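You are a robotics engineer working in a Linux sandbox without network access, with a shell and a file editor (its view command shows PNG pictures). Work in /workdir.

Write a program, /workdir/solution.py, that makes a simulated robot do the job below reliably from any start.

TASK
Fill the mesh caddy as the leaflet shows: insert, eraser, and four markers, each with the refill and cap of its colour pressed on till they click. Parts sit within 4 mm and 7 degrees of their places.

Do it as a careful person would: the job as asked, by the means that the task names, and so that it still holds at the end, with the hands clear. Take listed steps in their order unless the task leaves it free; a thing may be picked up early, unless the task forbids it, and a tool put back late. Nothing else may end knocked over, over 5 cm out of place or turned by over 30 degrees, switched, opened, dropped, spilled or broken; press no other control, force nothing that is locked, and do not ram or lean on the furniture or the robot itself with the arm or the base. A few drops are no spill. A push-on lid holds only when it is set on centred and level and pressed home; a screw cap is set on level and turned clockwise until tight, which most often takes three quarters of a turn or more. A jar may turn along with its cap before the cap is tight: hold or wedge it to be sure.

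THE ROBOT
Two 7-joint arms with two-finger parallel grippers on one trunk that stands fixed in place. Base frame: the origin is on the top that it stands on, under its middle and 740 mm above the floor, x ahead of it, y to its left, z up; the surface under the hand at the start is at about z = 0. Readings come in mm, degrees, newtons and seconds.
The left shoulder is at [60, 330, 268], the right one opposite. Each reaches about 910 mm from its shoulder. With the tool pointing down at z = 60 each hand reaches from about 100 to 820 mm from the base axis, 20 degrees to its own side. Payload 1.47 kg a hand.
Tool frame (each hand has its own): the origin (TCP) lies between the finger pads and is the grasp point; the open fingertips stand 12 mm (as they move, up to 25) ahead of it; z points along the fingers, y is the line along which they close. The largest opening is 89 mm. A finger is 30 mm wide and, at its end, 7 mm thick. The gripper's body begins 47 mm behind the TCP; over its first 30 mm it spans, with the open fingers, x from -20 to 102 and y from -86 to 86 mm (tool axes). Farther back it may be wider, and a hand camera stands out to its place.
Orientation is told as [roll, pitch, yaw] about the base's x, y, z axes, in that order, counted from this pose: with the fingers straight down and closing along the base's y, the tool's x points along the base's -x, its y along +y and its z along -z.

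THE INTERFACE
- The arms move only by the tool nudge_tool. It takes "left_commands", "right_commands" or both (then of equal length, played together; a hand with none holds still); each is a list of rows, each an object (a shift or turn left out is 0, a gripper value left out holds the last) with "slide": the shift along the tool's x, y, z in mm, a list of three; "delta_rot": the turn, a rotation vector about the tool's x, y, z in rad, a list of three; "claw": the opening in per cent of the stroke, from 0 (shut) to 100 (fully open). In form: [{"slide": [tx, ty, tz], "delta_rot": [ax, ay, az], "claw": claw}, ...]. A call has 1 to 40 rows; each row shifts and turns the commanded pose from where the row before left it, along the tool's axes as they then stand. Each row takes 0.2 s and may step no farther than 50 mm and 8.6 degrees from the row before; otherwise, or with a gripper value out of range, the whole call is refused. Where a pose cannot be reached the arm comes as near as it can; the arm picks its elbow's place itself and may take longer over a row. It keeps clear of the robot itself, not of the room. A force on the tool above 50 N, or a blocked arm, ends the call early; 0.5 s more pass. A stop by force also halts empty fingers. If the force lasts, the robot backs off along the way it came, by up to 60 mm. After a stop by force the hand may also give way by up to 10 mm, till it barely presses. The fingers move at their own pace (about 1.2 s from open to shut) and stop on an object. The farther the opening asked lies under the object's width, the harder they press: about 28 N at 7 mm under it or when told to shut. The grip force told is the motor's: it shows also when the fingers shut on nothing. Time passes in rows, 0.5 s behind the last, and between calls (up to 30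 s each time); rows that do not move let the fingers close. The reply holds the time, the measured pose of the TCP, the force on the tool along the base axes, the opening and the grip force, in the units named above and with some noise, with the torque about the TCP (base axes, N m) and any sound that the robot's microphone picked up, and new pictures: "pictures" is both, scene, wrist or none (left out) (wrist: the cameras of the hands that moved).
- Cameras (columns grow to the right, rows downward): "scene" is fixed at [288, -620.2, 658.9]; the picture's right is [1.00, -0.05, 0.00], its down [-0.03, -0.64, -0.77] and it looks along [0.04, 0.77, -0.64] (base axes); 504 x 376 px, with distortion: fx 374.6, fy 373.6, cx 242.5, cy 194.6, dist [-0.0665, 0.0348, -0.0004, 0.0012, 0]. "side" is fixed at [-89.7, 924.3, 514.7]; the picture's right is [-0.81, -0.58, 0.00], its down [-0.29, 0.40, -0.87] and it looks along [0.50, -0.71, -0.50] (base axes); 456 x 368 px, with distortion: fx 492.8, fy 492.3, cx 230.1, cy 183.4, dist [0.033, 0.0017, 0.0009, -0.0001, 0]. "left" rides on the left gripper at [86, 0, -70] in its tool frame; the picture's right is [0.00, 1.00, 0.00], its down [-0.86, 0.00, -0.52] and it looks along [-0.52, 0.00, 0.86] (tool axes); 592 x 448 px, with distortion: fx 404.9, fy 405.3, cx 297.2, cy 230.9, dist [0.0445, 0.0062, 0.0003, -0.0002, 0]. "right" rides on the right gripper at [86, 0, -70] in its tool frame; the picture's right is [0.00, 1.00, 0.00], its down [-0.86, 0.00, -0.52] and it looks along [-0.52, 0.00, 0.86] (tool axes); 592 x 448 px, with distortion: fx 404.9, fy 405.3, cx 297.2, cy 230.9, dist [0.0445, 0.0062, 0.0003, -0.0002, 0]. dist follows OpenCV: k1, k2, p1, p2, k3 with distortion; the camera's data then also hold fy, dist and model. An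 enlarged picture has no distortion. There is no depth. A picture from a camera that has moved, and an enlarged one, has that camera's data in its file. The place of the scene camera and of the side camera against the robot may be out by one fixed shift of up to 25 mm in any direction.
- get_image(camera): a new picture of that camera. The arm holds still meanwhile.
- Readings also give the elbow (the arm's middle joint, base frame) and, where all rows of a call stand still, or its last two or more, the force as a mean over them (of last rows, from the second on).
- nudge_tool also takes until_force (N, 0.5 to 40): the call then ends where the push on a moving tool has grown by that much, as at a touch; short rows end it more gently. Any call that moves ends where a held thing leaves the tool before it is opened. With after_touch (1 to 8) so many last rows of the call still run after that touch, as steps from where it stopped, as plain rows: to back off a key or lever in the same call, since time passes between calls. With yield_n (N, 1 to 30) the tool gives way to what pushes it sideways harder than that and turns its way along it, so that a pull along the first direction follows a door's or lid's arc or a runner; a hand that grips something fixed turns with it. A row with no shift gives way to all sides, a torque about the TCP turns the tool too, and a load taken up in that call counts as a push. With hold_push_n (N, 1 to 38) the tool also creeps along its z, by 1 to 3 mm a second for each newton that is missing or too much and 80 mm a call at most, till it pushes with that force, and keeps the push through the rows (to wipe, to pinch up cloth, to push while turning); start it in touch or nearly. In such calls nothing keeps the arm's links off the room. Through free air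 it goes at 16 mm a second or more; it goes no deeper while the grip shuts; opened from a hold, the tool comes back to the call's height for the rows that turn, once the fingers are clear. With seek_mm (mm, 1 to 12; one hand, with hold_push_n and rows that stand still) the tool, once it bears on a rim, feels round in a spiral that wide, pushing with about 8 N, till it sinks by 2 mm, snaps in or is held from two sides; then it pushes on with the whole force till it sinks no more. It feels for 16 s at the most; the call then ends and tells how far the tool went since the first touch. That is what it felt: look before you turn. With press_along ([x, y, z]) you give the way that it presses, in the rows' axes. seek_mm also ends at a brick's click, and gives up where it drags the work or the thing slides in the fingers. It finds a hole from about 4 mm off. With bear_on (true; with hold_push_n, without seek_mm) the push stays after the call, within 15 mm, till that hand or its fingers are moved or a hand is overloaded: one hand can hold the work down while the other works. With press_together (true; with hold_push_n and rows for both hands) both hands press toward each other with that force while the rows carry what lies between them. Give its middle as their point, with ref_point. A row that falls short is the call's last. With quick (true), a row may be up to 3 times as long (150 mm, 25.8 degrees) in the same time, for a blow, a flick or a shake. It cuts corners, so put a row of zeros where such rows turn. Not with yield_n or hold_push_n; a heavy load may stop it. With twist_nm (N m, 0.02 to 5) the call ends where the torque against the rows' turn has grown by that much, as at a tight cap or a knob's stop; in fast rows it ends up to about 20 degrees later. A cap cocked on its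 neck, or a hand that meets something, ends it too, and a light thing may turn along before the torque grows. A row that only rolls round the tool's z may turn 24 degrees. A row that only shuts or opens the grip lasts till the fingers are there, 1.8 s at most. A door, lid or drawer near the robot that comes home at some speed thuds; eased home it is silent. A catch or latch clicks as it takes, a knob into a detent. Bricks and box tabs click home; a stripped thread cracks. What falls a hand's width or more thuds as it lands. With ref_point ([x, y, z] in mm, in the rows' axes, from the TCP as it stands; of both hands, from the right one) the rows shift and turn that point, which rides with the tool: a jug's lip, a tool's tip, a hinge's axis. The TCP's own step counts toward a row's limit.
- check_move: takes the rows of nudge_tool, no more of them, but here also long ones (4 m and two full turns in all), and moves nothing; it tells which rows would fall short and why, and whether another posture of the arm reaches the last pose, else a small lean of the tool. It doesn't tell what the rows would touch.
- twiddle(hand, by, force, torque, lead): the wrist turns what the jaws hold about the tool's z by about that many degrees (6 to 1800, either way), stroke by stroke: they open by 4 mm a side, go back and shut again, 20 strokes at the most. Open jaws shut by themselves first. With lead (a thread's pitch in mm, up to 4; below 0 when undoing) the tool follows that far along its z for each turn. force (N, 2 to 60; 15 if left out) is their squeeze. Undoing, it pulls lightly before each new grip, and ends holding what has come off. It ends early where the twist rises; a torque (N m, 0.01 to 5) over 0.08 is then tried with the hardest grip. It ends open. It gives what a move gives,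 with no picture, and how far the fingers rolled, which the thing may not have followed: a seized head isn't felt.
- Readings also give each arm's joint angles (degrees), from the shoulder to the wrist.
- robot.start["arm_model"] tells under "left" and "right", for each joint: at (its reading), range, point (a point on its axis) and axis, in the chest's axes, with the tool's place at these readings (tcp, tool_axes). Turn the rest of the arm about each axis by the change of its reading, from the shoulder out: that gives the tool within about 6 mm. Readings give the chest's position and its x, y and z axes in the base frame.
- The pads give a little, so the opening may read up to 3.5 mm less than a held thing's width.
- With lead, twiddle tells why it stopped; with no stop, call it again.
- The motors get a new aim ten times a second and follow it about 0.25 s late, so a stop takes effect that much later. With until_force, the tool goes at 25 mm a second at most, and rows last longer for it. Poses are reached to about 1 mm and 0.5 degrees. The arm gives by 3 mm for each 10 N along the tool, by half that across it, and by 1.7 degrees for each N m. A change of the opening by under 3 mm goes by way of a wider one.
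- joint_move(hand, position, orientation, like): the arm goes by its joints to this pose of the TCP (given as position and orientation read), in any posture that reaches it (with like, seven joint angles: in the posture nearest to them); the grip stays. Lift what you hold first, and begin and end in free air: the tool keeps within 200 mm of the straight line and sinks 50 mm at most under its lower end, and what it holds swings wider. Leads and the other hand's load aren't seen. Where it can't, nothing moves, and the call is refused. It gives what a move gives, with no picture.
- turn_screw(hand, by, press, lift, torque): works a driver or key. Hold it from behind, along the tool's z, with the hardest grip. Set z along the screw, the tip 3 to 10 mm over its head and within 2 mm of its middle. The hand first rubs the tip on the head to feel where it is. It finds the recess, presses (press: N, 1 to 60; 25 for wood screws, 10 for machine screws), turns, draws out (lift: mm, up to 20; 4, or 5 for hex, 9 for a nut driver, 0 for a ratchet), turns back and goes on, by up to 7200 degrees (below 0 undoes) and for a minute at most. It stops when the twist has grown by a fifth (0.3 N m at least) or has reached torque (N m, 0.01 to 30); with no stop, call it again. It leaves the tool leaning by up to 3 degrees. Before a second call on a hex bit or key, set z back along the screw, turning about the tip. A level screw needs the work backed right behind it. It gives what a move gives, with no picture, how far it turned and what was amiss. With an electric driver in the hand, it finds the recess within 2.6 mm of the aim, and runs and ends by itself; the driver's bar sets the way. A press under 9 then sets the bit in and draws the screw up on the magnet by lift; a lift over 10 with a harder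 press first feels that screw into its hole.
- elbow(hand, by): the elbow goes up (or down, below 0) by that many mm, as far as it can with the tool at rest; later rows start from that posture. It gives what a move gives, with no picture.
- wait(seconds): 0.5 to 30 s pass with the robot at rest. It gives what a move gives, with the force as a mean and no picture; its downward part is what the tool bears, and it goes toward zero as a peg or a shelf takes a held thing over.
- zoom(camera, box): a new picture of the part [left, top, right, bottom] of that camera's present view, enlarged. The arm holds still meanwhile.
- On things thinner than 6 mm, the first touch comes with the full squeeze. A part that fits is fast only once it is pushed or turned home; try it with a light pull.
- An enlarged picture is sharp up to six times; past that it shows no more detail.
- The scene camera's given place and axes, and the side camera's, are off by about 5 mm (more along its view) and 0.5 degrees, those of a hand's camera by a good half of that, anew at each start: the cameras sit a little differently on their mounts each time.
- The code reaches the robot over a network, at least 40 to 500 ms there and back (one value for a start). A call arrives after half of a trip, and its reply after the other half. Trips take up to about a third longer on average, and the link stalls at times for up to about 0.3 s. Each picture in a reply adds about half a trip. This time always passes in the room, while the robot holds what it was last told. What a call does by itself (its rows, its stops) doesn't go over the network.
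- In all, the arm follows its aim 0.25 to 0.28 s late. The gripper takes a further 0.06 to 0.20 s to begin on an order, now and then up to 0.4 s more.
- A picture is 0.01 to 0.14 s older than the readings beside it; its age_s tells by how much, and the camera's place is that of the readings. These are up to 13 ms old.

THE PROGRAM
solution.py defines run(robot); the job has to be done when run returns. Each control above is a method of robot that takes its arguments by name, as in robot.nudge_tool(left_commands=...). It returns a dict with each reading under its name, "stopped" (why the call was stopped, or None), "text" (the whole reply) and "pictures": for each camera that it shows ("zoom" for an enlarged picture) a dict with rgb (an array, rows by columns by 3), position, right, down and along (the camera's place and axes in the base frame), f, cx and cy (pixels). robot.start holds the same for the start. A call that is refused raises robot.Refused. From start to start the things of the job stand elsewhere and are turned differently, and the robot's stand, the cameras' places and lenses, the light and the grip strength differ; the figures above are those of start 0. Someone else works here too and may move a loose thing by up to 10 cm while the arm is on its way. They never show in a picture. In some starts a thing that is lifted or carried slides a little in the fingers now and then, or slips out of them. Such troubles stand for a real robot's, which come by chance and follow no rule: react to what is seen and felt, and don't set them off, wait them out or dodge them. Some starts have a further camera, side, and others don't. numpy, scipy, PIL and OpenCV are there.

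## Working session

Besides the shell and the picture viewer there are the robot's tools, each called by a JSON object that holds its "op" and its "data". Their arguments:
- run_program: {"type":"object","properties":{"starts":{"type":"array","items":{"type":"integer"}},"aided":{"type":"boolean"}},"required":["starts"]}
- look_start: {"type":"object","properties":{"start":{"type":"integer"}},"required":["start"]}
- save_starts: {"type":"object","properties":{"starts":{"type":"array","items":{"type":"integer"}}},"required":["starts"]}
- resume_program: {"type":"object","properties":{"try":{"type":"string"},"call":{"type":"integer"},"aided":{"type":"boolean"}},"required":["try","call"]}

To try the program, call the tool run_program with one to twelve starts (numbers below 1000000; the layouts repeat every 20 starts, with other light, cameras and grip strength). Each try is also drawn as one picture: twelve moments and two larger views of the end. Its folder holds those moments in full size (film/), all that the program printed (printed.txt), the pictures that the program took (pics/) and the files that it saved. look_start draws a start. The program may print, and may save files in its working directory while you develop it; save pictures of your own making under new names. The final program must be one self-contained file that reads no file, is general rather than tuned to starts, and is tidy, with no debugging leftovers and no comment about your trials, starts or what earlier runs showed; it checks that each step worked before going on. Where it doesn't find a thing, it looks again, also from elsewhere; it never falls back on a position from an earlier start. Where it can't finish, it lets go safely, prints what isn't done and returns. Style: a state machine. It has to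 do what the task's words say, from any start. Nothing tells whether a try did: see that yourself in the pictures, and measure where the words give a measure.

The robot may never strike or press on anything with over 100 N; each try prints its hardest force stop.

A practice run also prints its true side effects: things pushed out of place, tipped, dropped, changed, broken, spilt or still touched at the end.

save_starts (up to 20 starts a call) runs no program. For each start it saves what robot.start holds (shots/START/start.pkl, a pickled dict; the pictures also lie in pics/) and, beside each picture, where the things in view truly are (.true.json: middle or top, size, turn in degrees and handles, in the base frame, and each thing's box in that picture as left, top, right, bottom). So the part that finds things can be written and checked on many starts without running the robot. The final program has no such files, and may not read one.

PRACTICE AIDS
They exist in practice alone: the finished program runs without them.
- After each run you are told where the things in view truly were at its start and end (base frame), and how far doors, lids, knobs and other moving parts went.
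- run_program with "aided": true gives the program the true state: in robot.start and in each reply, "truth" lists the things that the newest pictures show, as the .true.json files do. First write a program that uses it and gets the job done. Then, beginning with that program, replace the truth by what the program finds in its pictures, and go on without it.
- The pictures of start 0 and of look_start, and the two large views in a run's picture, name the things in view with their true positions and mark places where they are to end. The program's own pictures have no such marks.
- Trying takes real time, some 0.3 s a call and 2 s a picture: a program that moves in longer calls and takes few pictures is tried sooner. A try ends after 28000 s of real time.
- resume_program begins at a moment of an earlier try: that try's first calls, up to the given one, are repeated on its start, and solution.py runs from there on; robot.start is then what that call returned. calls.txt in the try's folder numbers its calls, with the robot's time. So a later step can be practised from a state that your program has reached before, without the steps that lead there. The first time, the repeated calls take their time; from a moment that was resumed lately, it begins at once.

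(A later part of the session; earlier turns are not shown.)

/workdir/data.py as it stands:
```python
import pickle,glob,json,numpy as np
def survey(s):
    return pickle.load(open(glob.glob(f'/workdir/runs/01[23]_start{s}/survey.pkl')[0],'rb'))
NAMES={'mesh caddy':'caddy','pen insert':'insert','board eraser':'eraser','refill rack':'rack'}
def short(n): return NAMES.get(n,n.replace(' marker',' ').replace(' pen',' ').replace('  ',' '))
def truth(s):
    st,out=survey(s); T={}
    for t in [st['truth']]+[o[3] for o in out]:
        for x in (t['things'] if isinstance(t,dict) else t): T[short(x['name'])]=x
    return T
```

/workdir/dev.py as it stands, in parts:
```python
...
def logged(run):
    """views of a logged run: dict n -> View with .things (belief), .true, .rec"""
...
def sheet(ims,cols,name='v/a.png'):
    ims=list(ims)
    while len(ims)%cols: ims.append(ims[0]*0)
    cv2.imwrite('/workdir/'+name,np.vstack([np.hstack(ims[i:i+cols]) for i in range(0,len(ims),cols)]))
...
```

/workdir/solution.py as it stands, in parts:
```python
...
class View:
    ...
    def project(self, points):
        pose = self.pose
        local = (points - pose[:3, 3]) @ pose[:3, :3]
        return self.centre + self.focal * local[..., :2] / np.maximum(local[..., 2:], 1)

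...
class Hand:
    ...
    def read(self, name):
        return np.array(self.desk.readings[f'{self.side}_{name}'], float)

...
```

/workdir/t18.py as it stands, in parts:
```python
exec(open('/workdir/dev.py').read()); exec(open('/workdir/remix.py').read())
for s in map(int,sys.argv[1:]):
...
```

{"op": "run_program", "data": {"starts": [100,101,103,104,105,107,108,109,112,114,117,119], "aided": true}}

```text
start 100: the program ran to its end; ended at 1179 s after 780 calls; force stops 0; side effects: none; picture: runs/027_start100/film.png
truly, at the start (base frame, mm): mesh caddy middle [378.0, 79.0, 22.0], turned 40.0 degrees; pen insert middle [274.0, -200.0, 26.0], turned 177.0 degrees; board eraser middle [377.0, 556.0, 16.0], turned 22.0 degrees; black marker barrel middle [359.0, 315.0, 10.0], turned 103.0 degrees; red marker barrel middle [303.0, 459.0, 10.0], turned 106.0 degrees; blue marker barrel middle [294.0, 234.0, 10.0], turned 67.0 degrees; green marker barrel middle [266.0, 378.0, 10.0], turned 87.0 degrees; black refill middle [451.0, -144.0, 51.0], turned -85.0 degrees; black pen cap middle [222.0, 140.0, 23.0], turned 90.0 degrees; red refill middle [444.0, -60.0, 51.0], turned -85.0 degrees; red pen cap middle [237.0, 68.0, 23.0], turned -52.0 degrees; blue refill middle [455.0, -186.0, 51.0], turned -85.0 degrees; blue pen cap middle [388.0, -273.0, 23.0], turned -37.0 degrees; green refill middle [448.0, -102.0, 51.0], turned -85.0 degrees; green pen cap middle [126.0, 34.0, 23.0], turned -62.0 degrees; refill rack middle [449.0, -123.0, 18.0], turned -85.0 degrees
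truly, at the end (base frame, mm): mesh caddy middle [378.0, 79.0, 22.0], turned 41.0 degrees; pen insert middle [356.0, 103.0, 30.0], turned -140.0 degrees; board eraser middle [377.0, 556.0, 16.0], turned 22.0 degrees; black marker barrel middle [315.0, 70.0, 52.0], turned 85.0 degrees; red marker barrel middle [343.0, 93.0, 52.0], turned 85.0 degrees; blue marker barrel middle [371.0, 114.0, 52.0], turned 100.0 degrees; green marker barrel middle [396.0, 138.0, 52.0], turned -44.0 degrees; black refill middle [451.0, -144.0, 51.0], turned -85.0 degrees; black pen cap middle [222.0, 140.0, 23.0], turned 90.0 degrees; red refill middle [444.0, -60.0, 51.0], turned -85.0 degrees; red pen cap middle [237.0, 68.0, 23.0], turned -52.0 degrees; blue refill middle [455.0, -186.0, 51.0], turned -85.0 degrees; blue pen cap middle [388.0, -273.0, 23.0], turned -37.0 degrees; green refill middle [404.0, 87.0, 44.0], turned 1.0 degrees; green pen cap middle [126.0, 34.0, 23.0], turned -62.0 degrees
Setback: injected drop.
Setback: the green barrel is not in the insert.
Setback: injected drop.
Setback: the green refill is not in the green barrel.
Setback: the green refill is nowhere to be seen.
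Setback: the green refill is nowhere to be seen.
Setback: the green refill is nowhere to be seen.
Setback: the green refill is nowhere to be seen.
Setback: the green refill is nowhere to be seen.
Setback: the green refill is nowhere to be seen.
Setback: the green refill is nowhere to be seen.
Not done: black refill, red refill, blue refill, green refill, black cap, red cap, blue cap, green cap, eraser.

start 101: the program ran to its end; ended at 616 s after 409 calls; force stops 0; side effects: none; picture: runs/027_start101/film.png
truly, at the start (base frame, mm): mesh caddy middle [361.0, -16.0, 22.0], turned 44.0 degrees; pen insert middle [375.0, -240.0, 26.0], turned 77.0 degrees; board eraser middle [171.0, 399.0, 16.0], turned -180.0 degrees; black marker barrel middle [265.0, 211.0, 10.0], turned 101.0 degrees; red marker barrel middle [324.0, 338.0, 10.0], turned 113.0 degrees; blue marker barrel middle [208.0, 139.0, 10.0], turned 89.0 degrees; green marker barrel middle [398.0, 188.0, 10.0], turned 88.0 degrees; black refill middle [259.0, -274.0, 51.0], turned -82.0 degrees; black pen cap middle [193.0, -274.0, 23.0], turned -93.0 degrees; red refill middle [247.0, -191.0, 51.0], turned -82.0 degrees; red pen cap middle [77.0, -197.0, 23.0], turned 76.0 degrees; blue refill middle [265.0, -315.0, 51.0], turned -82.0 degrees; blue pen cap middle [171.0, 13.0, 23.0], turned 94.0 degrees; green refill middle [253.0, -232.0, 51.0], turned -82.0 degrees; green pen cap middle [389.0, -444.0, 23.0], turned -116.0 degrees; index card box middle [585.0, -440.0, 45.0], turned -95.0 degrees
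truly, at the end (base frame, mm): mesh caddy middle [361.0, -16.0, 22.0], turned 44.0 degrees; pen insert middle [381.0, -43.0, 44.0], turned 44.0 degrees; board eraser middle [171.0, 399.0, 16.0], turned -180.0 degrees; black marker barrel middle [265.0, 211.0, 10.0], turned 101.0 degrees; red marker barrel middle [324.0, 338.0, 10.0], turned 113.0 degrees; blue marker barrel middle [208.0, 139.0, 10.0], turned 89.0 degrees; green marker barrel middle [398.0, 188.0, 10.0], turned 88.0 degrees; black refill middle [259.0, -274.0, 51.0], turned -82.0 degrees; black pen cap middle [193.0, -274.0, 23.0], turned -93.0 degrees; red refill middle [247.0, -191.0, 51.0], turned -82.0 degrees; red pen cap middle [77.0, -197.0, 23.0], turned 76.0 degrees; blue refill middle [265.0, -315.0, 51.0], turned -82.0 degrees; blue pen cap middle [171.0, 13.0, 23.0], turned 94.0 degrees; green refill middle [253.0, -232.0, 51.0], turned -82.0 degrees; green pen cap middle [389.0, -444.0, 23.0], turned -116.0 degrees
Setback: the right arm was stopped on its way.
Setback: the insert is not in the caddy.
Setback: the views of the left camera do not agree.
Setback: the insert is not where it was.
Setback: the views of the left camera do not agree.
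Setback: the insert is not where it was.
Setback: the views of the left camera do not agree.
Setback: the insert is not where it was.
Setback: the views of the left camera do not agree.
Not done: insert, black barrel, red barrel, blue barrel, green barrel, black refill, red refill, blue refill, green refill, black cap, red cap, blue cap, green cap, eraser.

start 103: the program ran to its end; ended at 573 s after 342 calls; force stops 0; side effects: none; picture: runs/027_start103/film.png
truly, at the start (base frame, mm): mesh caddy middle [351.0, -39.0, 22.0], turned 89.0 degrees; pen insert middle [492.0, -247.0, 26.0], turned -91.0 degrees; board eraser middle [468.0, 170.0, 16.0], turned 68.0 degrees; black marker barrel middle [352.0, 218.0, 10.0], turned 83.0 degrees; red marker barrel middle [320.0, 345.0, 10.0], turned 81.0 degrees; blue marker barrel middle [268.0, 95.0, 10.0], turned 113.0 degrees; green marker barrel middle [222.0, 212.0, 10.0], turned 68.0 degrees; black refill middle [348.0, -300.0, 51.0], turned -95.0 degrees; black pen cap middle [171.0, -387.0, 23.0], turned -178.0 degrees; red refill middle [355.0, -216.0, 51.0], turned -95.0 degrees; red pen cap middle [183.0, 4.0, 23.0], turned 138.0 degrees; blue refill middle [345.0, -342.0, 51.0], turned -95.0 degrees; blue pen cap middle [220.0, -280.0, 23.0], turned -97.0 degrees; green refill middle [352.0, -258.0, 51.0], turned -95.0 degrees; green pen cap middle [248.0, -106.0, 23.0], turned -172.0 degrees; refill rack middle [350.0, -279.0, 18.0], turned -95.0 degrees
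truly, at the end (base frame, mm): mesh caddy middle [351.0, -39.0, 22.0], turned 89.0 degrees; pen insert middle [319.0, -36.0, 30.0], turned -91.0 degrees; board eraser middle [468.0, 170.0, 16.0], turned 68.0 degrees; black marker barrel middle [260.0, 66.0, 11.0], turned 108.0 degrees; red marker barrel middle [318.0, -54.0, 52.0], turned -152.0 degrees; blue marker barrel middle [268.0, 95.0, 10.0], turned 112.0 degrees; green marker barrel middle [320.0, 17.0, 52.0], turned -47.0 degrees; black refill middle [348.0, -300.0, 51.0], turned -95.0 degrees; black pen cap middle [171.0, -387.0, 23.0], turned -178.0 degrees; red refill middle [355.0, -216.0, 51.0], turned -95.0 degrees; red pen cap middle [183.0, 4.0, 23.0], turned 138.0 degrees; blue refill middle [345.0, -342.0, 51.0], turned -95.0 degrees; blue pen cap middle [220.0, -280.0, 23.0], turned -97.0 degrees; green refill middle [352.0, -258.0, 51.0], turned -95.0 degrees; green pen cap middle [248.0, -106.0, 23.0], turned -172.0 degrees
Setback: injected drop.
Setback: the insert is not in the caddy.
Setback: injected drop.
Setback: the black barrel is not in the insert.
Setback: there is no way to take and seat the black barrel.
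Setback: there is no way to take and seat the black barrel.
Setback: there is no way to take and seat the black barrel.
Setback: there is no way to take and seat the black barrel.
Setback: there is no way to take and seat the black barrel.
Setback: there is no way to take and seat the black barrel.
Setback: there is no way to take and seat the black barrel.
Setback: there is no way to take and seat the black barrel.
Setback: there is no way to take and seat the black barrel.
Not done: black barrel, blue barrel, black refill, red refill, blue refill, green refill, black cap, red cap, blue cap, green cap, eraser.

start 104: the program ran to its end; ended at 1368 s after 922 calls; force stops 0; side effects: none; picture: runs/027_start104/film.png
truly, at the start (base frame, mm): mesh caddy middle [270.0, 8.0, 22.0], turned 82.0 degrees; pen insert middle [467.0, -136.0, 26.0], turned 89.0 degrees; board eraser middle [486.0, 26.0, 16.0], turned 127.0 degrees; black marker barrel middle [346.0, 202.0, 10.0], turned 90.0 degrees; red marker barrel middle [417.0, 377.0, 10.0], turned 68.0 degrees; blue marker barrel middle [357.0, 148.0, 10.0], turned 90.0 degrees; green marker barrel middle [351.0, 267.0, 10.0], turned 72.0 degrees; black refill middle [349.0, -229.0, 51.0], turned -93.0 degrees; black pen cap middle [109.0, -133.0, 23.0], turned -28.0 degrees; red refill middle [354.0, -145.0, 51.0], turned -93.0 degrees; red pen cap middle [274.0, -281.0, 23.0], turned -83.0 degrees; blue refill middle [347.0, -271.0, 51.0], turned -93.0 degrees; blue pen cap middle [321.0, -441.0, 23.0], turned -79.0 degrees; green refill middle [351.0, -187.0, 51.0], turned -93.0 degrees; green pen cap middle [280.0, -323.0, 23.0], turned 88.0 degrees; leaflet middle [657.0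, 77.0, 133.0], turned -89.0 degrees
truly, at the end (base frame, mm): mesh caddy middle [270.0, 8.0, 22.0], turned 82.0 degrees; pen insert middle [238.0, 12.0, 30.0], turned 83.0 degrees; board eraser middle [298.0, 5.0, 20.0], turned 81.0 degrees; black marker barrel middle [230.0, -41.0, 52.0], turned -173.0 degrees; red marker barrel middle [235.0, -6.0, 52.0], turned -94.0 degrees; blue marker barrel middle [240.0, 29.0, 52.0], turned -127.0 degrees; green marker barrel middle [245.0, 64.0, 52.0], turned -113.0 degrees; black refill middle [230.0, -41.0, 80.0], turned 166.0 degrees; black pen cap middle [230.0, -41.0, 112.0], turned -6.0 degrees; red refill middle [235.0, -6.0, 80.0], turned -51.0 degrees; red pen cap middle [235.0, -6.0, 112.0], turned 0.0 degrees; blue refill middle [240.0, 29.0, 80.0], turned -114.0 degrees; blue pen cap middle [240.0, 29.0, 112.0], turned -83.0 degrees; green refill middle [245.0, 64.0, 80.0], turned 82.0 degrees; green pen cap middle [245.0, 64.0, 112.0], turned -143.0 degrees
Setback: injected drop.
Setback: the red barrel is not in the insert.
Setback: injected drop.
Setback: the black refill is not in the black barrel.
Setback: injected drop.
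Setback: the blue cap is not in the blue barrel.
Setback: injected drop.
Setback: the eraser is not in the caddy.
The caddy is filled.

start 105: the program ran to its end; ended at 883 s after 496 calls; force stops 0; side effects: none; picture: runs/027_start105/film.png
truly, at the start (base frame, mm): mesh caddy middle [430.0, 103.0, 22.0], turned -69.0 degrees; pen insert middle [235.0, 141.0, 26.0], turned -153.0 degrees; board eraser middle [511.0, 359.0, 16.0], turned 32.0 degrees; black marker barrel middle [444.0, 258.0, 10.0], turned 102.0 degrees; red marker barrel middle [288.0, 448.0, 10.0], turned 105.0 degrees; blue marker barrel middle [278.0, 272.0, 10.0], turned 96.0 degrees; green marker barrel middle [237.0, 352.0, 10.0], turned 110.0 degrees; black refill middle [343.0, -172.0, 51.0], turned -94.0 degrees; black pen cap middle [127.0, -212.0, 23.0], turned -37.0 degrees; red refill middle [349.0, -88.0, 51.0], turned -94.0 degrees; red pen cap middle [485.0, -167.0, 23.0], turned -36.0 degrees; blue refill middle [340.0, -214.0, 51.0], turned -94.0 degrees; blue pen cap middle [164.0, -113.0, 23.0], turned -2.0 degrees; green refill middle [346.0, -130.0, 51.0], turned -94.0 degrees; green pen cap middle [439.0, -93.0, 23.0], turned -90.0 degrees; refill rack middle [345.0, -151.0, 18.0], turned -94.0 degrees
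truly, at the end (base frame, mm): mesh caddy middle [430.0, 103.0, 22.0], turned -69.0 degrees; pen insert middle [294.0, 21.0, 23.0], turned -151.0 degrees; board eraser middle [511.0, 359.0, 16.0], turned 32.0 degrees; black marker barrel middle [444.0, 258.0, 10.0], turned 102.0 degrees; red marker barrel middle [288.0, 448.0, 10.0], turned 105.0 degrees; blue marker barrel middle [278.0, 272.0, 10.0], turned 96.0 degrees; green marker barrel middle [237.0, 352.0, 10.0], turned 110.0 degrees; black refill middle [343.0, -172.0, 51.0], turned -94.0 degrees; black pen cap middle [127.0, -212.0, 23.0], turned -37.0 degrees; red refill middle [349.0, -88.0, 51.0], turned -94.0 degrees; red pen cap middle [485.0, -167.0, 23.0], turned -36.0 degrees; blue refill middle [340.0, -214.0, 51.0], turned -94.0 degrees; blue pen cap middle [164.0, -113.0, 23.0], turned -2.0 degrees; green refill middle [346.0, -130.0, 51.0], turned -94.0 degrees; green pen cap middle [439.0, -93.0, 23.0], turned -90.0 degrees
Setback: injected drop.
Setback: the insert is not in the caddy.
Setback: the insert is nowhere to be seen.
Setback: the insert is nowhere to be seen.
Setback: the insert is nowhere to be seen.
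Setback: the insert is nowhere to be seen.
Setback: the insert is nowhere to be seen.
Setback: the insert is nowhere to be seen.
Setback: the insert is nowhere to be seen.
Not done: insert, black barrel, red barrel, blue barrel, green barrel, black refill, red refill, blue refill, green refill, black cap, red cap, blue cap, green cap, eraser.

start 107: the program ran to its end; ended at 942 s after 495 calls; force stops 0; side effects: none; picture: runs/027_start107/film.png
truly, at the start (base frame, mm): mesh caddy middle [278.0, 17.0, 22.0], turned 61.0 degrees; pen insert middle [296.0, -175.0, 26.0], turned 167.0 degrees; board eraser middle [576.0, 242.0, 16.0], turned -101.0 degrees; black marker barrel middle [218.0, 220.0, 10.0], turned 97.0 degrees; red marker barrel middle [318.0, 345.0, 10.0], turned 108.0 degrees; blue marker barrel middle [367.0, 193.0, 10.0], turned 90.0 degrees; green marker barrel middle [417.0, 286.0, 10.0], turned 92.0 degrees; black refill middle [424.0, -254.0, 51.0], turned -98.0 degrees; black pen cap middle [466.0, -77.0, 23.0], turned 25.0 degrees; red refill middle [435.0, -171.0, 51.0], turned -98.0 degrees; red pen cap middle [404.0, 12.0, 23.0], turned 148.0 degrees; blue refill middle [418.0, -296.0, 51.0], turned -98.0 degrees; blue pen cap middle [128.0, -241.0, 23.0], turned -94.0 degrees; green refill middle [430.0, -213.0, 51.0], turned -98.0 degrees; green pen cap middle [263.0, -312.0, 23.0], turned -155.0 degrees; refill rack middle [427.0, -233.0, 18.0], turned -98.0 degrees
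truly, at the end (base frame, mm): mesh caddy middle [278.0, 17.0, 22.0], turned 61.0 degrees; pen insert middle [297.0, -108.0, 25.0], turned 151.0 degrees; board eraser middle [576.0, 242.0, 16.0], turned -101.0 degrees; black marker barrel middle [218.0, 220.0, 10.0], turned 97.0 degrees; red marker barrel middle [318.0, 345.0, 10.0], turned 108.0 degrees; blue marker barrel middle [367.0, 193.0, 10.0], turned 90.0 degrees; green marker barrel middle [417.0, 286.0, 10.0], turned 92.0 degrees; black refill middle [424.0, -254.0, 51.0], turned -98.0 degrees; black pen cap middle [466.0, -77.0, 23.0], turned 25.0 degrees; red refill middle [435.0, -171.0, 51.0], turned -98.0 degrees; red pen cap middle [404.0, 12.0, 23.0], turned 148.0 degrees; blue refill middle [418.0, -296.0, 51.0], turned -98.0 degrees; blue pen cap middle [128.0, -241.0, 23.0], turned -94.0 degrees; green refill middle [430.0, -213.0, 51.0], turned -98.0 degrees; green pen cap middle [263.0, -312.0, 23.0], turned -155.0 degrees
Setback: injected drop.
Setback: the insert is not in the caddy.
Setback: the insert is nowhere to be seen.
Setback: the insert is nowhere to be seen.
Setback: the insert is nowhere to be seen.
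Setback: the insert is nowhere to be seen.
Setback: the insert is nowhere to be seen.
Setback: the insert is nowhere to be seen.
Setback: the insert is nowhere to be seen.
Not done: insert, black barrel, red barrel, blue barrel, green barrel, black refill, red refill, blue refill, green refill, black cap, red cap, blue cap, green cap, eraser.

start 108: the program ran to its end; ended at 1619 s after 902 calls; force stops 0; side effects: none; picture: runs/027_start108/film.png
truly, at the start (base frame, mm): mesh caddy middle [399.0, -167.0, 22.0], turned 170.0 degrees; pen insert middle [226.0, -508.0, 26.0], turned 130.0 degrees; board eraser middle [479.0, 223.0, 16.0], turned -152.0 degrees; black marker barrel middle [392.0, 114.0, 10.0], turned 81.0 degrees; red marker barrel middle [297.0, 225.0, 10.0], turned 85.0 degrees; blue marker barrel middle [214.0, -25.0, 10.0], turned 115.0 degrees; green marker barrel middle [239.0, 144.0, 10.0], turned 107.0 degrees; black refill middle [407.0, -413.0, 51.0], turned -85.0 degrees; black pen cap middle [367.0, -20.0, 23.0], turned 155.0 degrees; red refill middle [399.0, -329.0, 51.0], turned -85.0 degrees; red pen cap middle [322.0, -411.0, 23.0], turned 78.0 degrees; blue refill middle [411.0, -455.0, 51.0], turned -85.0 degrees; blue pen cap middle [438.0, 51.0, 23.0], turned 91.0 degrees; green refill middle [403.0, -371.0, 51.0], turned -85.0 degrees; green pen cap middle [479.0, -320.0, 23.0], turned -37.0 degrees; leaflet middle [625.0, -169.0, 133.0], turned -93.0 degrees
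truly, at the end (base frame, mm): mesh caddy middle [399.0, -167.0, 22.0], turned 170.0 degrees; pen insert middle [393.0, -199.0, 30.0], turned 171.0 degrees; board eraser middle [404.0, -138.0, 20.0], turned 170.0 degrees; black marker barrel middle [447.0, -208.0, 52.0], turned -84.0 degrees; red marker barrel middle [411.0, -202.0, 52.0], turned 53.0 degrees; blue marker barrel middle [376.0, -197.0, 52.0], turned -39.0 degrees; green marker barrel middle [341.0, -191.0, 52.0], turned -42.0 degrees; black refill middle [447.0, -208.0, 80.0], turned -24.0 degrees; black pen cap middle [447.0, -208.0, 112.0], turned 144.0 degrees; red refill middle [411.0, -202.0, 80.0], turned -90.0 degrees; red pen cap middle [411.0, -202.0, 112.0], turned 30.0 degrees; blue refill middle [376.0, -197.0, 80.0], turned -39.0 degrees; blue pen cap middle [376.0, -197.0, 112.0], turned 47.0 degrees; green refill middle [341.0, -191.0, 80.0], turned -56.0 degrees; green pen cap middle [341.0, -191.0, 112.0], turned 103.0 degrees
Setback: injected drop.
Setback: the red barrel is not in the insert.
Setback: injected drop.
Setback: the red refill is not in the red barrel.
Setback: injected drop.
Setback: the red cap is not in the red barrel.
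Setback: injected drop.
Setback: the eraser is not in the caddy.
The caddy is filled.

start 109: the program ran to its end; ended at 600 s after 295 calls; force stops 0; side effects: none; picture: runs/027_start109/film.png
truly, at the start (base frame, mm): mesh caddy middle [198.0, -78.0, 22.0], turned 5.0 degrees; pen insert middle [453.0, -219.0, 26.0], turned -113.0 degrees; board eraser middle [461.0, 317.0, 16.0], turned -176.0 degrees; black marker barrel middle [379.0, 215.0, 10.0], turned 100.0 degrees; red marker barrel middle [197.0, 314.0, 10.0], turned 115.0 degrees; blue marker barrel middle [327.0, 154.0, 10.0], turned 80.0 degrees; green marker barrel middle [206.0, 227.0, 10.0], turned 82.0 degrees; black refill middle [340.0, -280.0, 51.0], turned -68.0 degrees; black pen cap middle [336.0, -31.0, 23.0], turned -54.0 degrees; red refill middle [309.0, -202.0, 51.0], turned -68.0 degrees; red pen cap middle [416.0, 59.0, 23.0], turned -161.0 degrees; blue refill middle [356.0, -319.0, 51.0], turned -68.0 degrees; blue pen cap middle [243.0, 73.0, 23.0], turned -11.0 degrees; green refill middle [324.0, -241.0, 51.0], turned -68.0 degrees; green pen cap middle [241.0, -310.0, 23.0], turned -100.0 degrees; leaflet middle [628.0, 32.0, 133.0], turned -93.0 degrees
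truly, at the end (base frame, mm): mesh caddy middle [198.0, -78.0, 22.0], turned 5.0 degrees; pen insert middle [194.0, -46.0, 30.0], turned -175.0 degrees; board eraser middle [461.0, 317.0, 16.0], turned -176.0 degrees; black marker barrel middle [141.0, -50.0, 52.0], turned 50.0 degrees; red marker barrel middle [175.0, -48.0, 52.0], turned -160.0 degrees; blue marker barrel middle [213.0, -45.0, 52.0], turned 170.0 degrees; green marker barrel middle [238.0, 108.0, 11.0], turned 49.0 degrees; black refill middle [340.0, -280.0, 51.0], turned -68.0 degrees; black pen cap middle [336.0, -31.0, 23.0], turned -54.0 degrees; red refill middle [309.0, -202.0, 51.0], turned -68.0 degrees; red pen cap middle [416.0, 59.0, 23.0], turned -161.0 degrees; blue refill middle [356.0, -319.0, 51.0], turned -68.0 degrees; blue pen cap middle [243.0, 73.0, 23.0], turned -11.0 degrees; green refill middle [324.0, -241.0, 51.0], turned -68.0 degrees; green pen cap middle [241.0, -310.0, 23.0], turned -100.0 degrees
Setback: injected drop.
Setback: the green barrel is not in the insert.
Setback: there is no way to take and seat the green barrel.
Setback: there is no way to take and seat the green barrel.
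Setback: there is no way to take and seat the green barrel.
Setback: there is no way to take and seat the green barrel.
Setback: there is no way to take and seat the green barrel.
Setback: there is no way to take and seat the green barrel.
Setback: there is no way to take and seat the green barrel.
Setback: there is no way to take and seat the green barrel.
Setback: there is no way to take and seat the green barrel.
Not done: green barrel, black refill, red refill, blue refill, green refill, black cap, red cap, blue cap, green cap, eraser.

start 112: the program ran to its end; ended at 1878 s after 1187 calls; force stops 0; side effects: none; picture: runs/027_start112/film.png
truly, at the start (base frame, mm): mesh caddy middle [355.0, 30.0, 22.0], turned -152.0 degrees; pen insert middle [75.0, -155.0, 26.0], turned -91.0 degrees; board eraser middle [370.0, 426.0, 16.0], turned -6.0 degrees; black marker barrel middle [332.0, 208.0, 10.0], turned 98.0 degrees; red marker barrel middle [239.0, 339.0, 10.0], turned 112.0 degrees; blue marker barrel middle [371.0, 159.0, 10.0], turned 88.0 degrees; green marker barrel middle [451.0, 288.0, 10.0], turned 90.0 degrees; black refill middle [269.0, -229.0, 51.0], turned -88.0 degrees; black pen cap middle [443.0, -126.0, 23.0], turned 18.0 degrees; red refill middle [266.0, -145.0, 51.0], turned -88.0 degrees; red pen cap middle [394.0, -124.0, 23.0], turned -89.0 degrees; blue refill middle [271.0, -271.0, 51.0], turned -88.0 degrees; blue pen cap middle [161.0, 144.0, 23.0], turned -31.0 degrees; green refill middle [268.0, -187.0, 51.0], turned -88.0 degrees; green pen cap middle [190.0, -265.0, 23.0], turned -131.0 degrees; board magnet box middle [635.0, 420.0, 30.0], turned -83.0 degrees
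truly, at the end (base frame, mm): mesh caddy middle [355.0, 29.0, 22.0], turned -153.0 degrees; pen insert middle [369.0, 1.0, 30.0], turned -152.0 degrees; board eraser middle [370.0, 426.0, 16.0], turned -6.0 degrees; black marker barrel middle [418.0, 26.0, 52.0], turned -152.0 degrees; red marker barrel middle [385.0, 10.0, 52.0], turned 44.0 degrees; blue marker barrel middle [354.0, -7.0, 52.0], turned 42.0 degrees; green marker barrel middle [322.0, -24.0, 52.0], turned 28.0 degrees; black refill middle [418.0, 26.0, 80.0], turned -140.0 degrees; black pen cap middle [418.0, 26.0, 112.0], turned -149.0 degrees; red refill middle [385.0, 10.0, 80.0], turned -56.0 degrees; red pen cap middle [384.0, 10.0, 112.0], turned -95.0 degrees; blue refill middle [354.0, -7.0, 80.0], turned -78.0 degrees; blue pen cap middle [320.0, 60.0, 24.0], turned -148.0 degrees; green refill middle [322.0, -24.0, 80.0], turned -93.0 degrees; green pen cap middle [190.0, -265.0, 23.0], turned -131.0 degrees
Setback: the right hand met something on its way down.
Setback: injected drop.
Setback: the black barrel is not in the insert.
Setback: injected drop.
Setback: the red refill is not in the red barrel.
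Setback: a move of the right hand ended early.
Setback: the black cap is not in the black barrel.
Setback: injected drop.
Setback: the black cap is not in the black barrel.
Setback: the blue cap is not in the fingers.
Setback: the blue cap is not in the blue barrel.
Setback: the left arm was stopped on its way.
Setback: the blue cap is not in the blue barrel.
Setback: the blue cap is nowhere to be seen.
Setback: the blue cap is nowhere to be seen.
Setback: the blue cap is nowhere to be seen.
Setback: the blue cap is nowhere to be seen.
Setback: the blue cap is nowhere to be seen.
Not done: blue cap, green cap, eraser.

start 114: the program ran to its end; ended at 1560 s after 983 calls; force stops 0; side effects: none; picture: runs/027_start114/film.png
truly, at the start (base frame, mm): mesh caddy middle [363.0, 37.0, 22.0], turned 106.0 degrees; pen insert middle [371.0, -191.0, 26.0], turned 9.0 degrees; board eraser middle [424.0, 380.0, 16.0], turned -123.0 degrees; black marker barrel middle [400.0, 180.0, 10.0], turned 99.0 degrees; red marker barrel middle [235.0, 404.0, 10.0], turned 87.0 degrees; blue marker barrel middle [270.0, 250.0, 10.0], turned 73.0 degrees; green marker barrel middle [300.0, 321.0, 10.0], turned 107.0 degrees; black refill middle [219.0, -89.0, 51.0], turned -87.0 degrees; black pen cap middle [230.0, -373.0, 23.0], turned 159.0 degrees; red refill middle [214.0, -5.0, 51.0], turned -87.0 degrees; red pen cap middle [271.0, 173.0, 23.0], turned 4.0 degrees; blue refill middle [221.0, -130.0, 51.0], turned -87.0 degrees; blue pen cap middle [256.0, -306.0, 23.0], turned 42.0 degrees; green refill middle [217.0, -47.0, 51.0], turned -87.0 degrees; green pen cap middle [75.0, -167.0, 23.0], turned -69.0 degrees; leaflet middle [595.0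, 122.0, 133.0], turned -89.0 degrees
truly, at the end (base frame, mm): mesh caddy middle [363.0, 36.0, 22.0], turned 106.0 degrees; pen insert middle [330.0, 28.0, 30.0], turned 106.0 degrees; board eraser middle [388.0, 44.0, 20.0], turned -74.0 degrees; black marker barrel middle [345.0, -25.0, 52.0], turned 91.0 degrees; red marker barrel middle [335.0, 12.0, 52.0], turned -163.0 degrees; blue marker barrel middle [326.0, 45.0, 52.0], turned -77.0 degrees; green marker barrel middle [316.0, 79.0, 52.0], turned -104.0 degrees; black refill middle [345.0, -25.0, 80.0], turned -72.0 degrees; black pen cap middle [345.0, -25.0, 112.0], turned 101.0 degrees; red refill middle [335.0, 12.0, 80.0], turned -163.0 degrees; red pen cap middle [335.0, 12.0, 112.0], turned -42.0 degrees; blue refill middle [326.0, 45.0, 80.0], turned -76.0 degrees; blue pen cap middle [326.0, 45.0, 112.0], turned -46.0 degrees; green refill middle [316.0, 79.0, 80.0], turned -74.0 degrees; green pen cap middle [316.0, 79.0, 112.0], turned -4.0 degrees
Setback: injected drop.
Setback: the insert is not in the caddy.
Setback: the insert is not in the fingers.
Setback: injected drop.
Setback: the red barrel is not in the insert.
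Setback: injected drop.
Setback: the red refill is not in the red barrel.
Setback: injected drop.
Setback: the red cap is not in the red barrel.
Setback: injected drop.
Setback: the eraser is not in the caddy.
The caddy is filled.

start 117: the program ran to its end; ended at 2553 s after 1408 calls; force stops 0; side effects: none; picture: runs/027_start117/film.png
truly, at the start (base frame, mm): mesh caddy middle [378.0, 35.0, 22.0], turned -86.0 degrees; pen insert middle [233.0, -284.0, 26.0], turned -37.0 degrees; board eraser middle [203.0, 166.0, 16.0], turned -111.0 degrees; black marker barrel middle [437.0, 222.0, 10.0], turned 133.0 degrees; red marker barrel middle [311.0, 366.0, 10.0], turned 62.0 degrees; blue marker barrel middle [312.0, 157.0, 10.0], turned 90.0 degrees; green marker barrel middle [314.0, 231.0, 10.0], turned 83.0 degrees; black refill middle [378.0, -278.0, 51.0], turned -71.0 degrees; black pen cap middle [478.0, -69.0, 23.0], turned 62.0 degrees; red refill middle [351.0, -198.0, 51.0], turned -71.0 degrees; red pen cap middle [202.0, -179.0, 23.0], turned -40.0 degrees; blue refill middle [392.0, -318.0, 51.0], turned -71.0 degrees; blue pen cap middle [261.0, -26.0, 23.0], turned -12.0 degrees; green refill middle [365.0, -238.0, 51.0], turned -71.0 degrees; green pen cap middle [372.0, -93.0, 23.0], turned -24.0 degrees; leaflet middle [644.0, 55.0, 133.0], turned -89.0 degrees
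truly, at the end (base frame, mm): mesh caddy middle [377.0, 34.0, 22.0], turned -86.0 degrees; pen insert middle [409.0, 38.0, 30.0], turned 95.0 degrees; board eraser middle [246.0, 154.0, 25.0], turned -116.0 degrees; black marker barrel middle [406.0, 91.0, 52.0], turned -70.0 degrees; red marker barrel middle [409.0, 56.0, 52.0], turned -102.0 degrees; blue marker barrel middle [411.0, 19.0, 52.0], turned -101.0 degrees; green marker barrel middle [414.0, -17.0, 52.0], turned 66.0 degrees; black refill middle [406.0, 91.0, 80.0], turned -72.0 degrees; black pen cap middle [406.0, 91.0, 112.0], turned 36.0 degrees; red refill middle [409.0, 56.0, 80.0], turned -62.0 degrees; red pen cap middle [409.0, 56.0, 112.0], turned 117.0 degrees; blue refill middle [411.0, 19.0, 80.0], turned -72.0 degrees; blue pen cap middle [411.0, 19.0, 112.0], turned 19.0 degrees; green refill middle [414.0, -17.0, 80.0], turned -40.0 degrees; green pen cap middle [414.0, -17.0, 112.0], turned -122.0 degrees
Setback: injected drop.
Setback: the black barrel is not in the insert.
Setback: injected drop.
Setback: the blue refill is not in the blue barrel.
Setback: the red cap is not where it was.
Setback: injected drop.
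Setback: the red cap is not in the red barrel.
Setback: the red cap is not where it was.
Setback: there is too little room around the red cap.
Setback: the red cap is not home in the red barrel.
Setback: injected drop.
Setback: the eraser is not in the caddy.
Setback: the eraser is nowhere to be seen.
Setback: the eraser is nowhere to be seen.
Setback: the eraser is nowhere to be seen.
Setback: the eraser is nowhere to be seen.
Setback: the eraser is nowhere to be seen.
Setback: the eraser is nowhere to be seen.
Setback: the eraser is nowhere to be seen.
Not done: eraser.

start 119: the program ran to its end; ended at 642 s after 379 calls; force stops 0; side effects: none; picture: runs/027_start119/film.png
truly, at the start (base frame, mm): mesh caddy middle [340.0, 25.0, 22.0], turned 33.0 degrees; pen insert middle [470.0, -328.0, 26.0], turned -57.0 degrees; board eraser middle [479.0, 427.0, 16.0], turned -107.0 degrees; black marker barrel middle [367.0, 252.0, 10.0], turned 97.0 degrees; red marker barrel middle [337.0, 419.0, 10.0], turned 78.0 degrees; blue marker barrel middle [268.0, 185.0, 10.0], turned 93.0 degrees; green marker barrel middle [283.0, 324.0, 10.0], turned 86.0 degrees; black refill middle [343.0, -261.0, 51.0], turned -99.0 degrees; black pen cap middle [178.0, -31.0, 23.0], turned 135.0 degrees; red refill middle [356.0, -178.0, 51.0], turned -99.0 degrees; red pen cap middle [79.0, -188.0, 23.0], turned 135.0 degrees; blue refill middle [336.0, -302.0, 51.0], turned -99.0 degrees; blue pen cap middle [267.0, -261.0, 23.0], turned 73.0 degrees; green refill middle [349.0, -219.0, 51.0], turned -99.0 degrees; green pen cap middle [259.0, -132.0, 23.0], turned 170.0 degrees; refill rack middle [346.0, -240.0, 18.0], turned -99.0 degrees
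truly, at the end (base frame, mm): mesh caddy middle [340.0, 25.0, 22.0], turned 33.0 degrees; pen insert middle [323.0, 51.0, 30.0], turned 34.0 degrees; board eraser middle [479.0, 427.0, 16.0], turned -107.0 degrees; black marker barrel middle [278.0, 22.0, 52.0], turned 153.0 degrees; red marker barrel middle [407.0, 402.0, 27.0], turned 17.0 degrees; blue marker barrel middle [339.0, 61.0, 52.0], turned 78.0 degrees; green marker barrel middle [368.0, 82.0, 52.0], turned 153.0 degrees; black refill middle [343.0, -261.0, 51.0], turned -99.0 degrees; black pen cap middle [178.0, -31.0, 23.0], turned 135.0 degrees; red refill middle [356.0, -178.0, 51.0], turned -99.0 degrees; red pen cap middle [79.0, -188.0, 23.0], turned 135.0 degrees; blue refill middle [336.0, -302.0, 51.0], turned -99.0 degrees; blue pen cap middle [267.0, -261.0, 23.0], turned 73.0 degrees; green refill middle [349.0, -219.0, 51.0], turned -99.0 degrees; green pen cap middle [259.0, -132.0, 23.0], turned 170.0 degrees
Setback: injected drop.
Setback: the insert is not in the caddy.
Setback: injected drop.
Setback: the red barrel is not in the insert.
Setback: there is no way to take and seat the red barrel.
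Setback: there is no way to take and seat the red barrel.
Setback: there is no way to take and seat the red barrel.
Setback: there is no way to take and seat the red barrel.
Setback: there is no way to take and seat the red barrel.
Setback: there is no way to take and seat the red barrel.
Setback: there is no way to take and seat the red barrel.
Setback: there is no way to take and seat the red barrel.
Setback: there is no way to take and seat the red barrel.
Not done: red barrel, black refill, red refill, blue refill, green refill, black cap, red cap, blue cap, green cap, eraser.
```

```bash
cd /workdir && cp good_026.py solution.py; grep -h -E "DROP|left the tool" runs/027_start*/log.txt | cut -c1-110 | sed 's/^ *//' | tr '\n' ';' | cut -c1-3000; echo; grep -n -E "^#|TROUBLE|left the tool|DROP|SLID" runs/027_start112/log.txt | awk -F'[ ]' '{print}' | sed -n '/lift black cap/,$p' | cut -c1-120 | head -64
python3 - <<'E'
exec(open('/workdir/dev.py').read())
ims=[]
for s,name in ((100,'green refill'),(101,'insert'),(103,'black barrel'),(105,'insert'),(107,'insert'),(109,'green barrel'),(112,'blue cap'),(117,'eraser'),(119,'red barrel')):
    V=logged(f'027_start{s}'); T={}
    for v in V.values(): T.update(v.rec['truth'])
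    c=np.array(T[name]['centre'],float); print(s,T[name]['centre'],T[name]['yaw'],T[name]['tilt'])
    vs=sorted(list(V.values())[-12:],key=lambda v:np.linalg.norm(v.project(c[None])[0]-[296,170]))[:2]
    for v in vs:
        im=np.clip(v.rgb[...,::-1]*140,0,255).astype(np.uint8); p=v.project(c[None])[0]
        im=cv2.resize(cv2.getRectSubPix(im,(180,180),tuple(map(float,p))),(270,270),interpolation=cv2.INTER_CUBIC); cv2.putText(im,str(s),(5,20),0,.7,(255,255,255),2); ims.append(im)
sheet(ims,6)
E
```

```text
DROP green barrel f=0.00 at [362.0,373.0,161.0];DROP green refill f=0.64 at [433.0,51.0,203.0];#82 joint_move t=136.5 stopped=stopped (right hand): the held thing left the tool; the commanded pose is n;DROP insert f=0.00 at [491.0,-247.0,176.0];DROP black barrel f=0.42 at [353.0,82.0,160.0];DROP red barrel f=0.00 at [416.0,376.0,161.0];DROP black refill f=0.57 at [301.0,-113.0,197.0];DROP blue cap f=0.00 at [322.0,-442.0,172.0];DROP eraser f=0.00 at [486.0,26.0,165.0];DROP insert f=0.00 at [236.0,140.0,176.0];DROP insert f=0.00 at [296.0,-175.0,176.0];DROP red barrel f=0.05 at [311.0,221.0,147.0];DROP red refill f=0.71 at [412.0,-241.0,197.0];DROP red cap f=0.32 at [364.0,-357.0,180.0];DROP eraser f=0.40 at [475.0,78.0,161.0];DROP green barrel f=0.27 at [208.0,163.0,163.0];#88 nudge_tool t=154.8 stopped=stopped in row 10 (right hand): the held thing left the tool; the commanded;DROP black barrel f=0.25 at [343.0,194.0,149.0];DROP red refill f=0.58 at [337.0,-56.0,210.0];#617 nudge_tool t=1011.6 stopped=stopped in row 6 (right hand): the held thing left the tool; the commande;DROP black cap f=0.00 at [444.0,-124.0,174.0];#893 joint_move t=1426.4 stopped=stopped (left hand): the held thing left the tool; the commanded pose is ;DROP insert f=0.00 at [371.0,-190.0,175.0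];#160 nudge_tool t=250.0 stopped=stopped in row 19 (right hand): the held thing left the tool; the commande;DROP red barrel f=0.00 at [331.0,399.0,160.0];DROP red refill f=0.36 at [255.0,5.0,199.0];DROP red cap f=0.00 at [271.0,174.0,172.0];DROP eraser f=0.18 at [440.0,321.0,165.0];DROP black barrel f=0.00 at [435.0,223.0,159.0];DROP blue refill f=0.00 at [392.0,-316.0,197.0];DROP red cap f=0.59 at [368.0,-26.0,182.0];DROP eraser f=0.00 at [204.0,166.0,165.0];DROP insert f=0.70 at [408.0,-47.0,178.0];DROP red barrel f=0.00 at [335.0,418.0,160.0];

286:#616 t=1009.3 r=1265 lift black cap right w=22.0 F=[0.3,0.4,-0.3] lean=-15
287:    #617 nudge_tool t=1011.6 stopped=stopped in row 6 (right hand): the held thing left the tool; the commanded pose
288:  TROUBLE a move of the right hand ended early
289:#617 t=1011.6 r=1268 recover black cap right w=0.0 F=[-1.1,0.2,1.2]
290:#617 t=1011.6 r=1268 choose black cap right w=0.0 F=[-1.1,0.2,1.2]
291:#617 t=1011.6 r=1268 revisit black cap right w=0.0 F=[-1.1,0.2,1.2]
293:  TROUBLE the black cap is not in the black barrel
294:#626 t=1024.7 r=1285 recover black cap right w=88.9 F=[-0.1,-0.4,-0.3]
295:#626 t=1024.7 r=1285 survey black cap right w=88.9 F=[-0.1,-0.4,-0.3]
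297:#647 t=1057.1 r=1329 choose black cap right w=88.9 F=[0.4,0.1,0.0]
298:#647 t=1057.1 r=1338 approach black cap left w=89.1 F=[0.2,0.2,0.6]
302:#655 t=1075.3 r=1355 grip black cap left w=31.9 F=[0.1,0.1,0.0]
304:#664 t=1087.9 r=1365 lift black cap left w=22.4 F=[0.1,-0.2,1.2] lean=-0
305:#666 t=1091.7 r=1371 carry black cap left w=22.4 F=[-0.3,-0.4,-0.5]
306:    DROP black cap f=0.00 at [444.0,-124.0,174.0]
308:  TROUBLE injected drop
309:#668 t=1094.4 r=1373 recover black cap left w=0.0 F=[0.0,0.9,-0.8]
310:#668 t=1094.4 r=1373 choose black cap left w=0.0 F=[0.0,0.9,-0.8]
311:#668 t=1094.4 r=1373 revisit black cap left w=0.0 F=[0.0,0.9,-0.8]
313:  TROUBLE the black cap is not in the black barrel
314:#675 t=1104.4 r=1386 recover black cap left w=88.6 F=[-0.3,0.7,0.3]
315:#675 t=1104.4 r=1386 survey black cap left w=88.6 F=[-0.3,0.7,0.3]
317:#696 t=1136.4 r=1421 choose black cap left w=88.6 F=[0.9,0.1,0.6]
318:#696 t=1136.4 r=1421 examine black cap left w=88.6 F=[0.9,0.1,0.6]
319:#714 t=1158.8 r=1442 choose black cap right w=88.9 F=[-0.1,0.5,-0.4]
320:#714 t=1158.8 r=1443 approach black cap right w=88.9 F=[-0.1,0.5,-0.4]
322:#722 t=1170.8 r=1455 grip black cap right w=32.0 F=[-0.2,-0.1,-0.8]
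324:#727 t=1179.3 r=1463 lift black cap right w=22.3 F=[0.5,0.0,0.0] lean=-50
325:#729 t=1183.1 r=1469 carry black cap right w=22.3 F=[-0.5,0.0,-0.1]
330:#738 t=1195.6 r=1499 align black cap right w=22.3 F=[-0.1,-0.6,-0.5] lean=-50
334:#747 t=1204.9 r=1516 lower black cap right w=22.3 F=[-0.3,-0.4,-0.4] over=44.8 misses=0
335:#749 t=1214.0 r=1530 press black cap right w=22.3 F=[-0.1,0.1,-0.2] over=2.5 misses=0
337:#757 t=1221.6 r=1546 centre black cap right w=22.3 F=[-1.1,-1.1,-0.4]
339:#759 t=1223.6 r=1549 release black cap right w=22.3 F=[-0.3,0.1,-0.2] over=1.0 misses=0
340:#761 t=1227.7 r=1553 inspect black cap right w=32.1 F=[0.3,0.2,0.1]
342:#764 t=1230.4 r=1557 choose black cap right w=32.1 F=[0.1,-0.1,-0.5]
343:#764 t=1230.4 r=1561 approach red cap right w=32.1 F=[0.1,-0.1,-0.5]
346:#771 t=1243.5 r=1575 grip red cap right w=32.1 F=[-0.5,0.8,1.1]
348:#777 t=1252.5 r=1584 lift red cap right w=22.8 F=[0.8,0.8,1.2] lean=-15
349:#779 t=1256.3 r=1590 carry red cap right w=22.8 F=[-0.7,0.0,0.5]
354:#787 t=1264.6 r=1607 align red cap right w=22.8 F=[0.7,-0.4,0.2] lean=-15
358:#792 t=1269.5 r=1616 lower red cap right w=22.8 F=[0.3,0.4,0.2] over=44.6 misses=0
360:#794 t=1278.8 r=1632 press red cap right w=22.8 F=[0.0,0.6,0.4] over=1.1 misses=0
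362:#801 t=1285.3 r=1647 centre red cap right w=22.8 F=[1.2,0.4,2.7]
364:#806 t=1290.5 r=1658 release red cap right w=22.8 F=[0.1,-0.5,-0.3] over=0.2 misses=0
365:#808 t=1294.5 r=1663 inspect red cap right w=31.7 F=[-0.3,-0.1,-0.8]
367:#811 t=1297.1 r=1666 choose red cap right w=31.7 F=[-0.3,1.0,0.3]
368:#811 t=1297.1 r=1670 approach blue cap right w=31.7 F=[-0.3,1.0,0.3]
372:#818 t=1310.2 r=1684 grip blue cap right w=31.7 F=[0.6,-0.9,0.8]
374:#827 t=1322.6 r=1695 lift blue cap right w=22.8 F=[-0.5,0.1,0.8] lean=-15
376:  TROUBLE the blue cap is not in the fingers
377:#829 t=1326.5 r=1701 recover blue cap right w=0.4 F=[1.3,0.1,0.1]
378:#829 t=1326.5 r=1701 choose blue cap right w=0.4 F=[1.3,0.1,0.1]
379:#829 t=1326.5 r=1701 revisit blue cap right w=0.4 F=[1.3,0.1,0.1]
381:  TROUBLE the blue cap is not in the blue barrel
382:#836 t=1337.5 r=1715 recover blue cap right w=88.4 F=[0.1,-0.5,-0.4]
383:#836 t=1337.5 r=1715 survey blue cap right w=88.4 F=[0.1,-0.5,-0.4]
385:#856 t=1369.5 r=1751 choose blue cap right w=88.4 F=[-0.4,0.3,0.6]
386:#856 t=1369.5 r=1751 examine blue cap right w=88.4 F=[-0.4,0.3,0.6]
387:#874 t=1392.7 r=1776 choose blue cap left w=88.6 F=[-0.9,-0.6,-0.1]
388:#874 t=1392.7 r=1777 approach blue cap left w=88.6 F=[-0.9,-0.6,-0.1]
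390:#882 t=1407.5 r=1793 grip blue cap left w=32.6 F=[-0.2,-0.3,0.2]
392:#890 t=1418.8 r=1804 lift blue cap left w=22.7 F=[0.2,0.7,0.8] lean=-40
393:#892 t=1422.6 r=1810 carry blue cap left w=22.7 F=[0.7,0.8,0.0]
100 [404.0, 87.0, 44.0] 1.0 38
101 [381.0, -43.0, 44.0] 44.0 0
103 [260.0, 66.0, 11.0] 108.0 90
105 [294.0, 21.0, 23.0] -151.0 90
107 [297.0, -108.0, 25.0] 151.0 85
109 [238.0, 108.0, 11.0] 49.0 90
112 [320.0, 60.0, 24.0] -148.0 65
117 [246.0, 154.0, 25.0] -116.0 90
119 [407.0, 402.0, 27.0] 17.0 66
```

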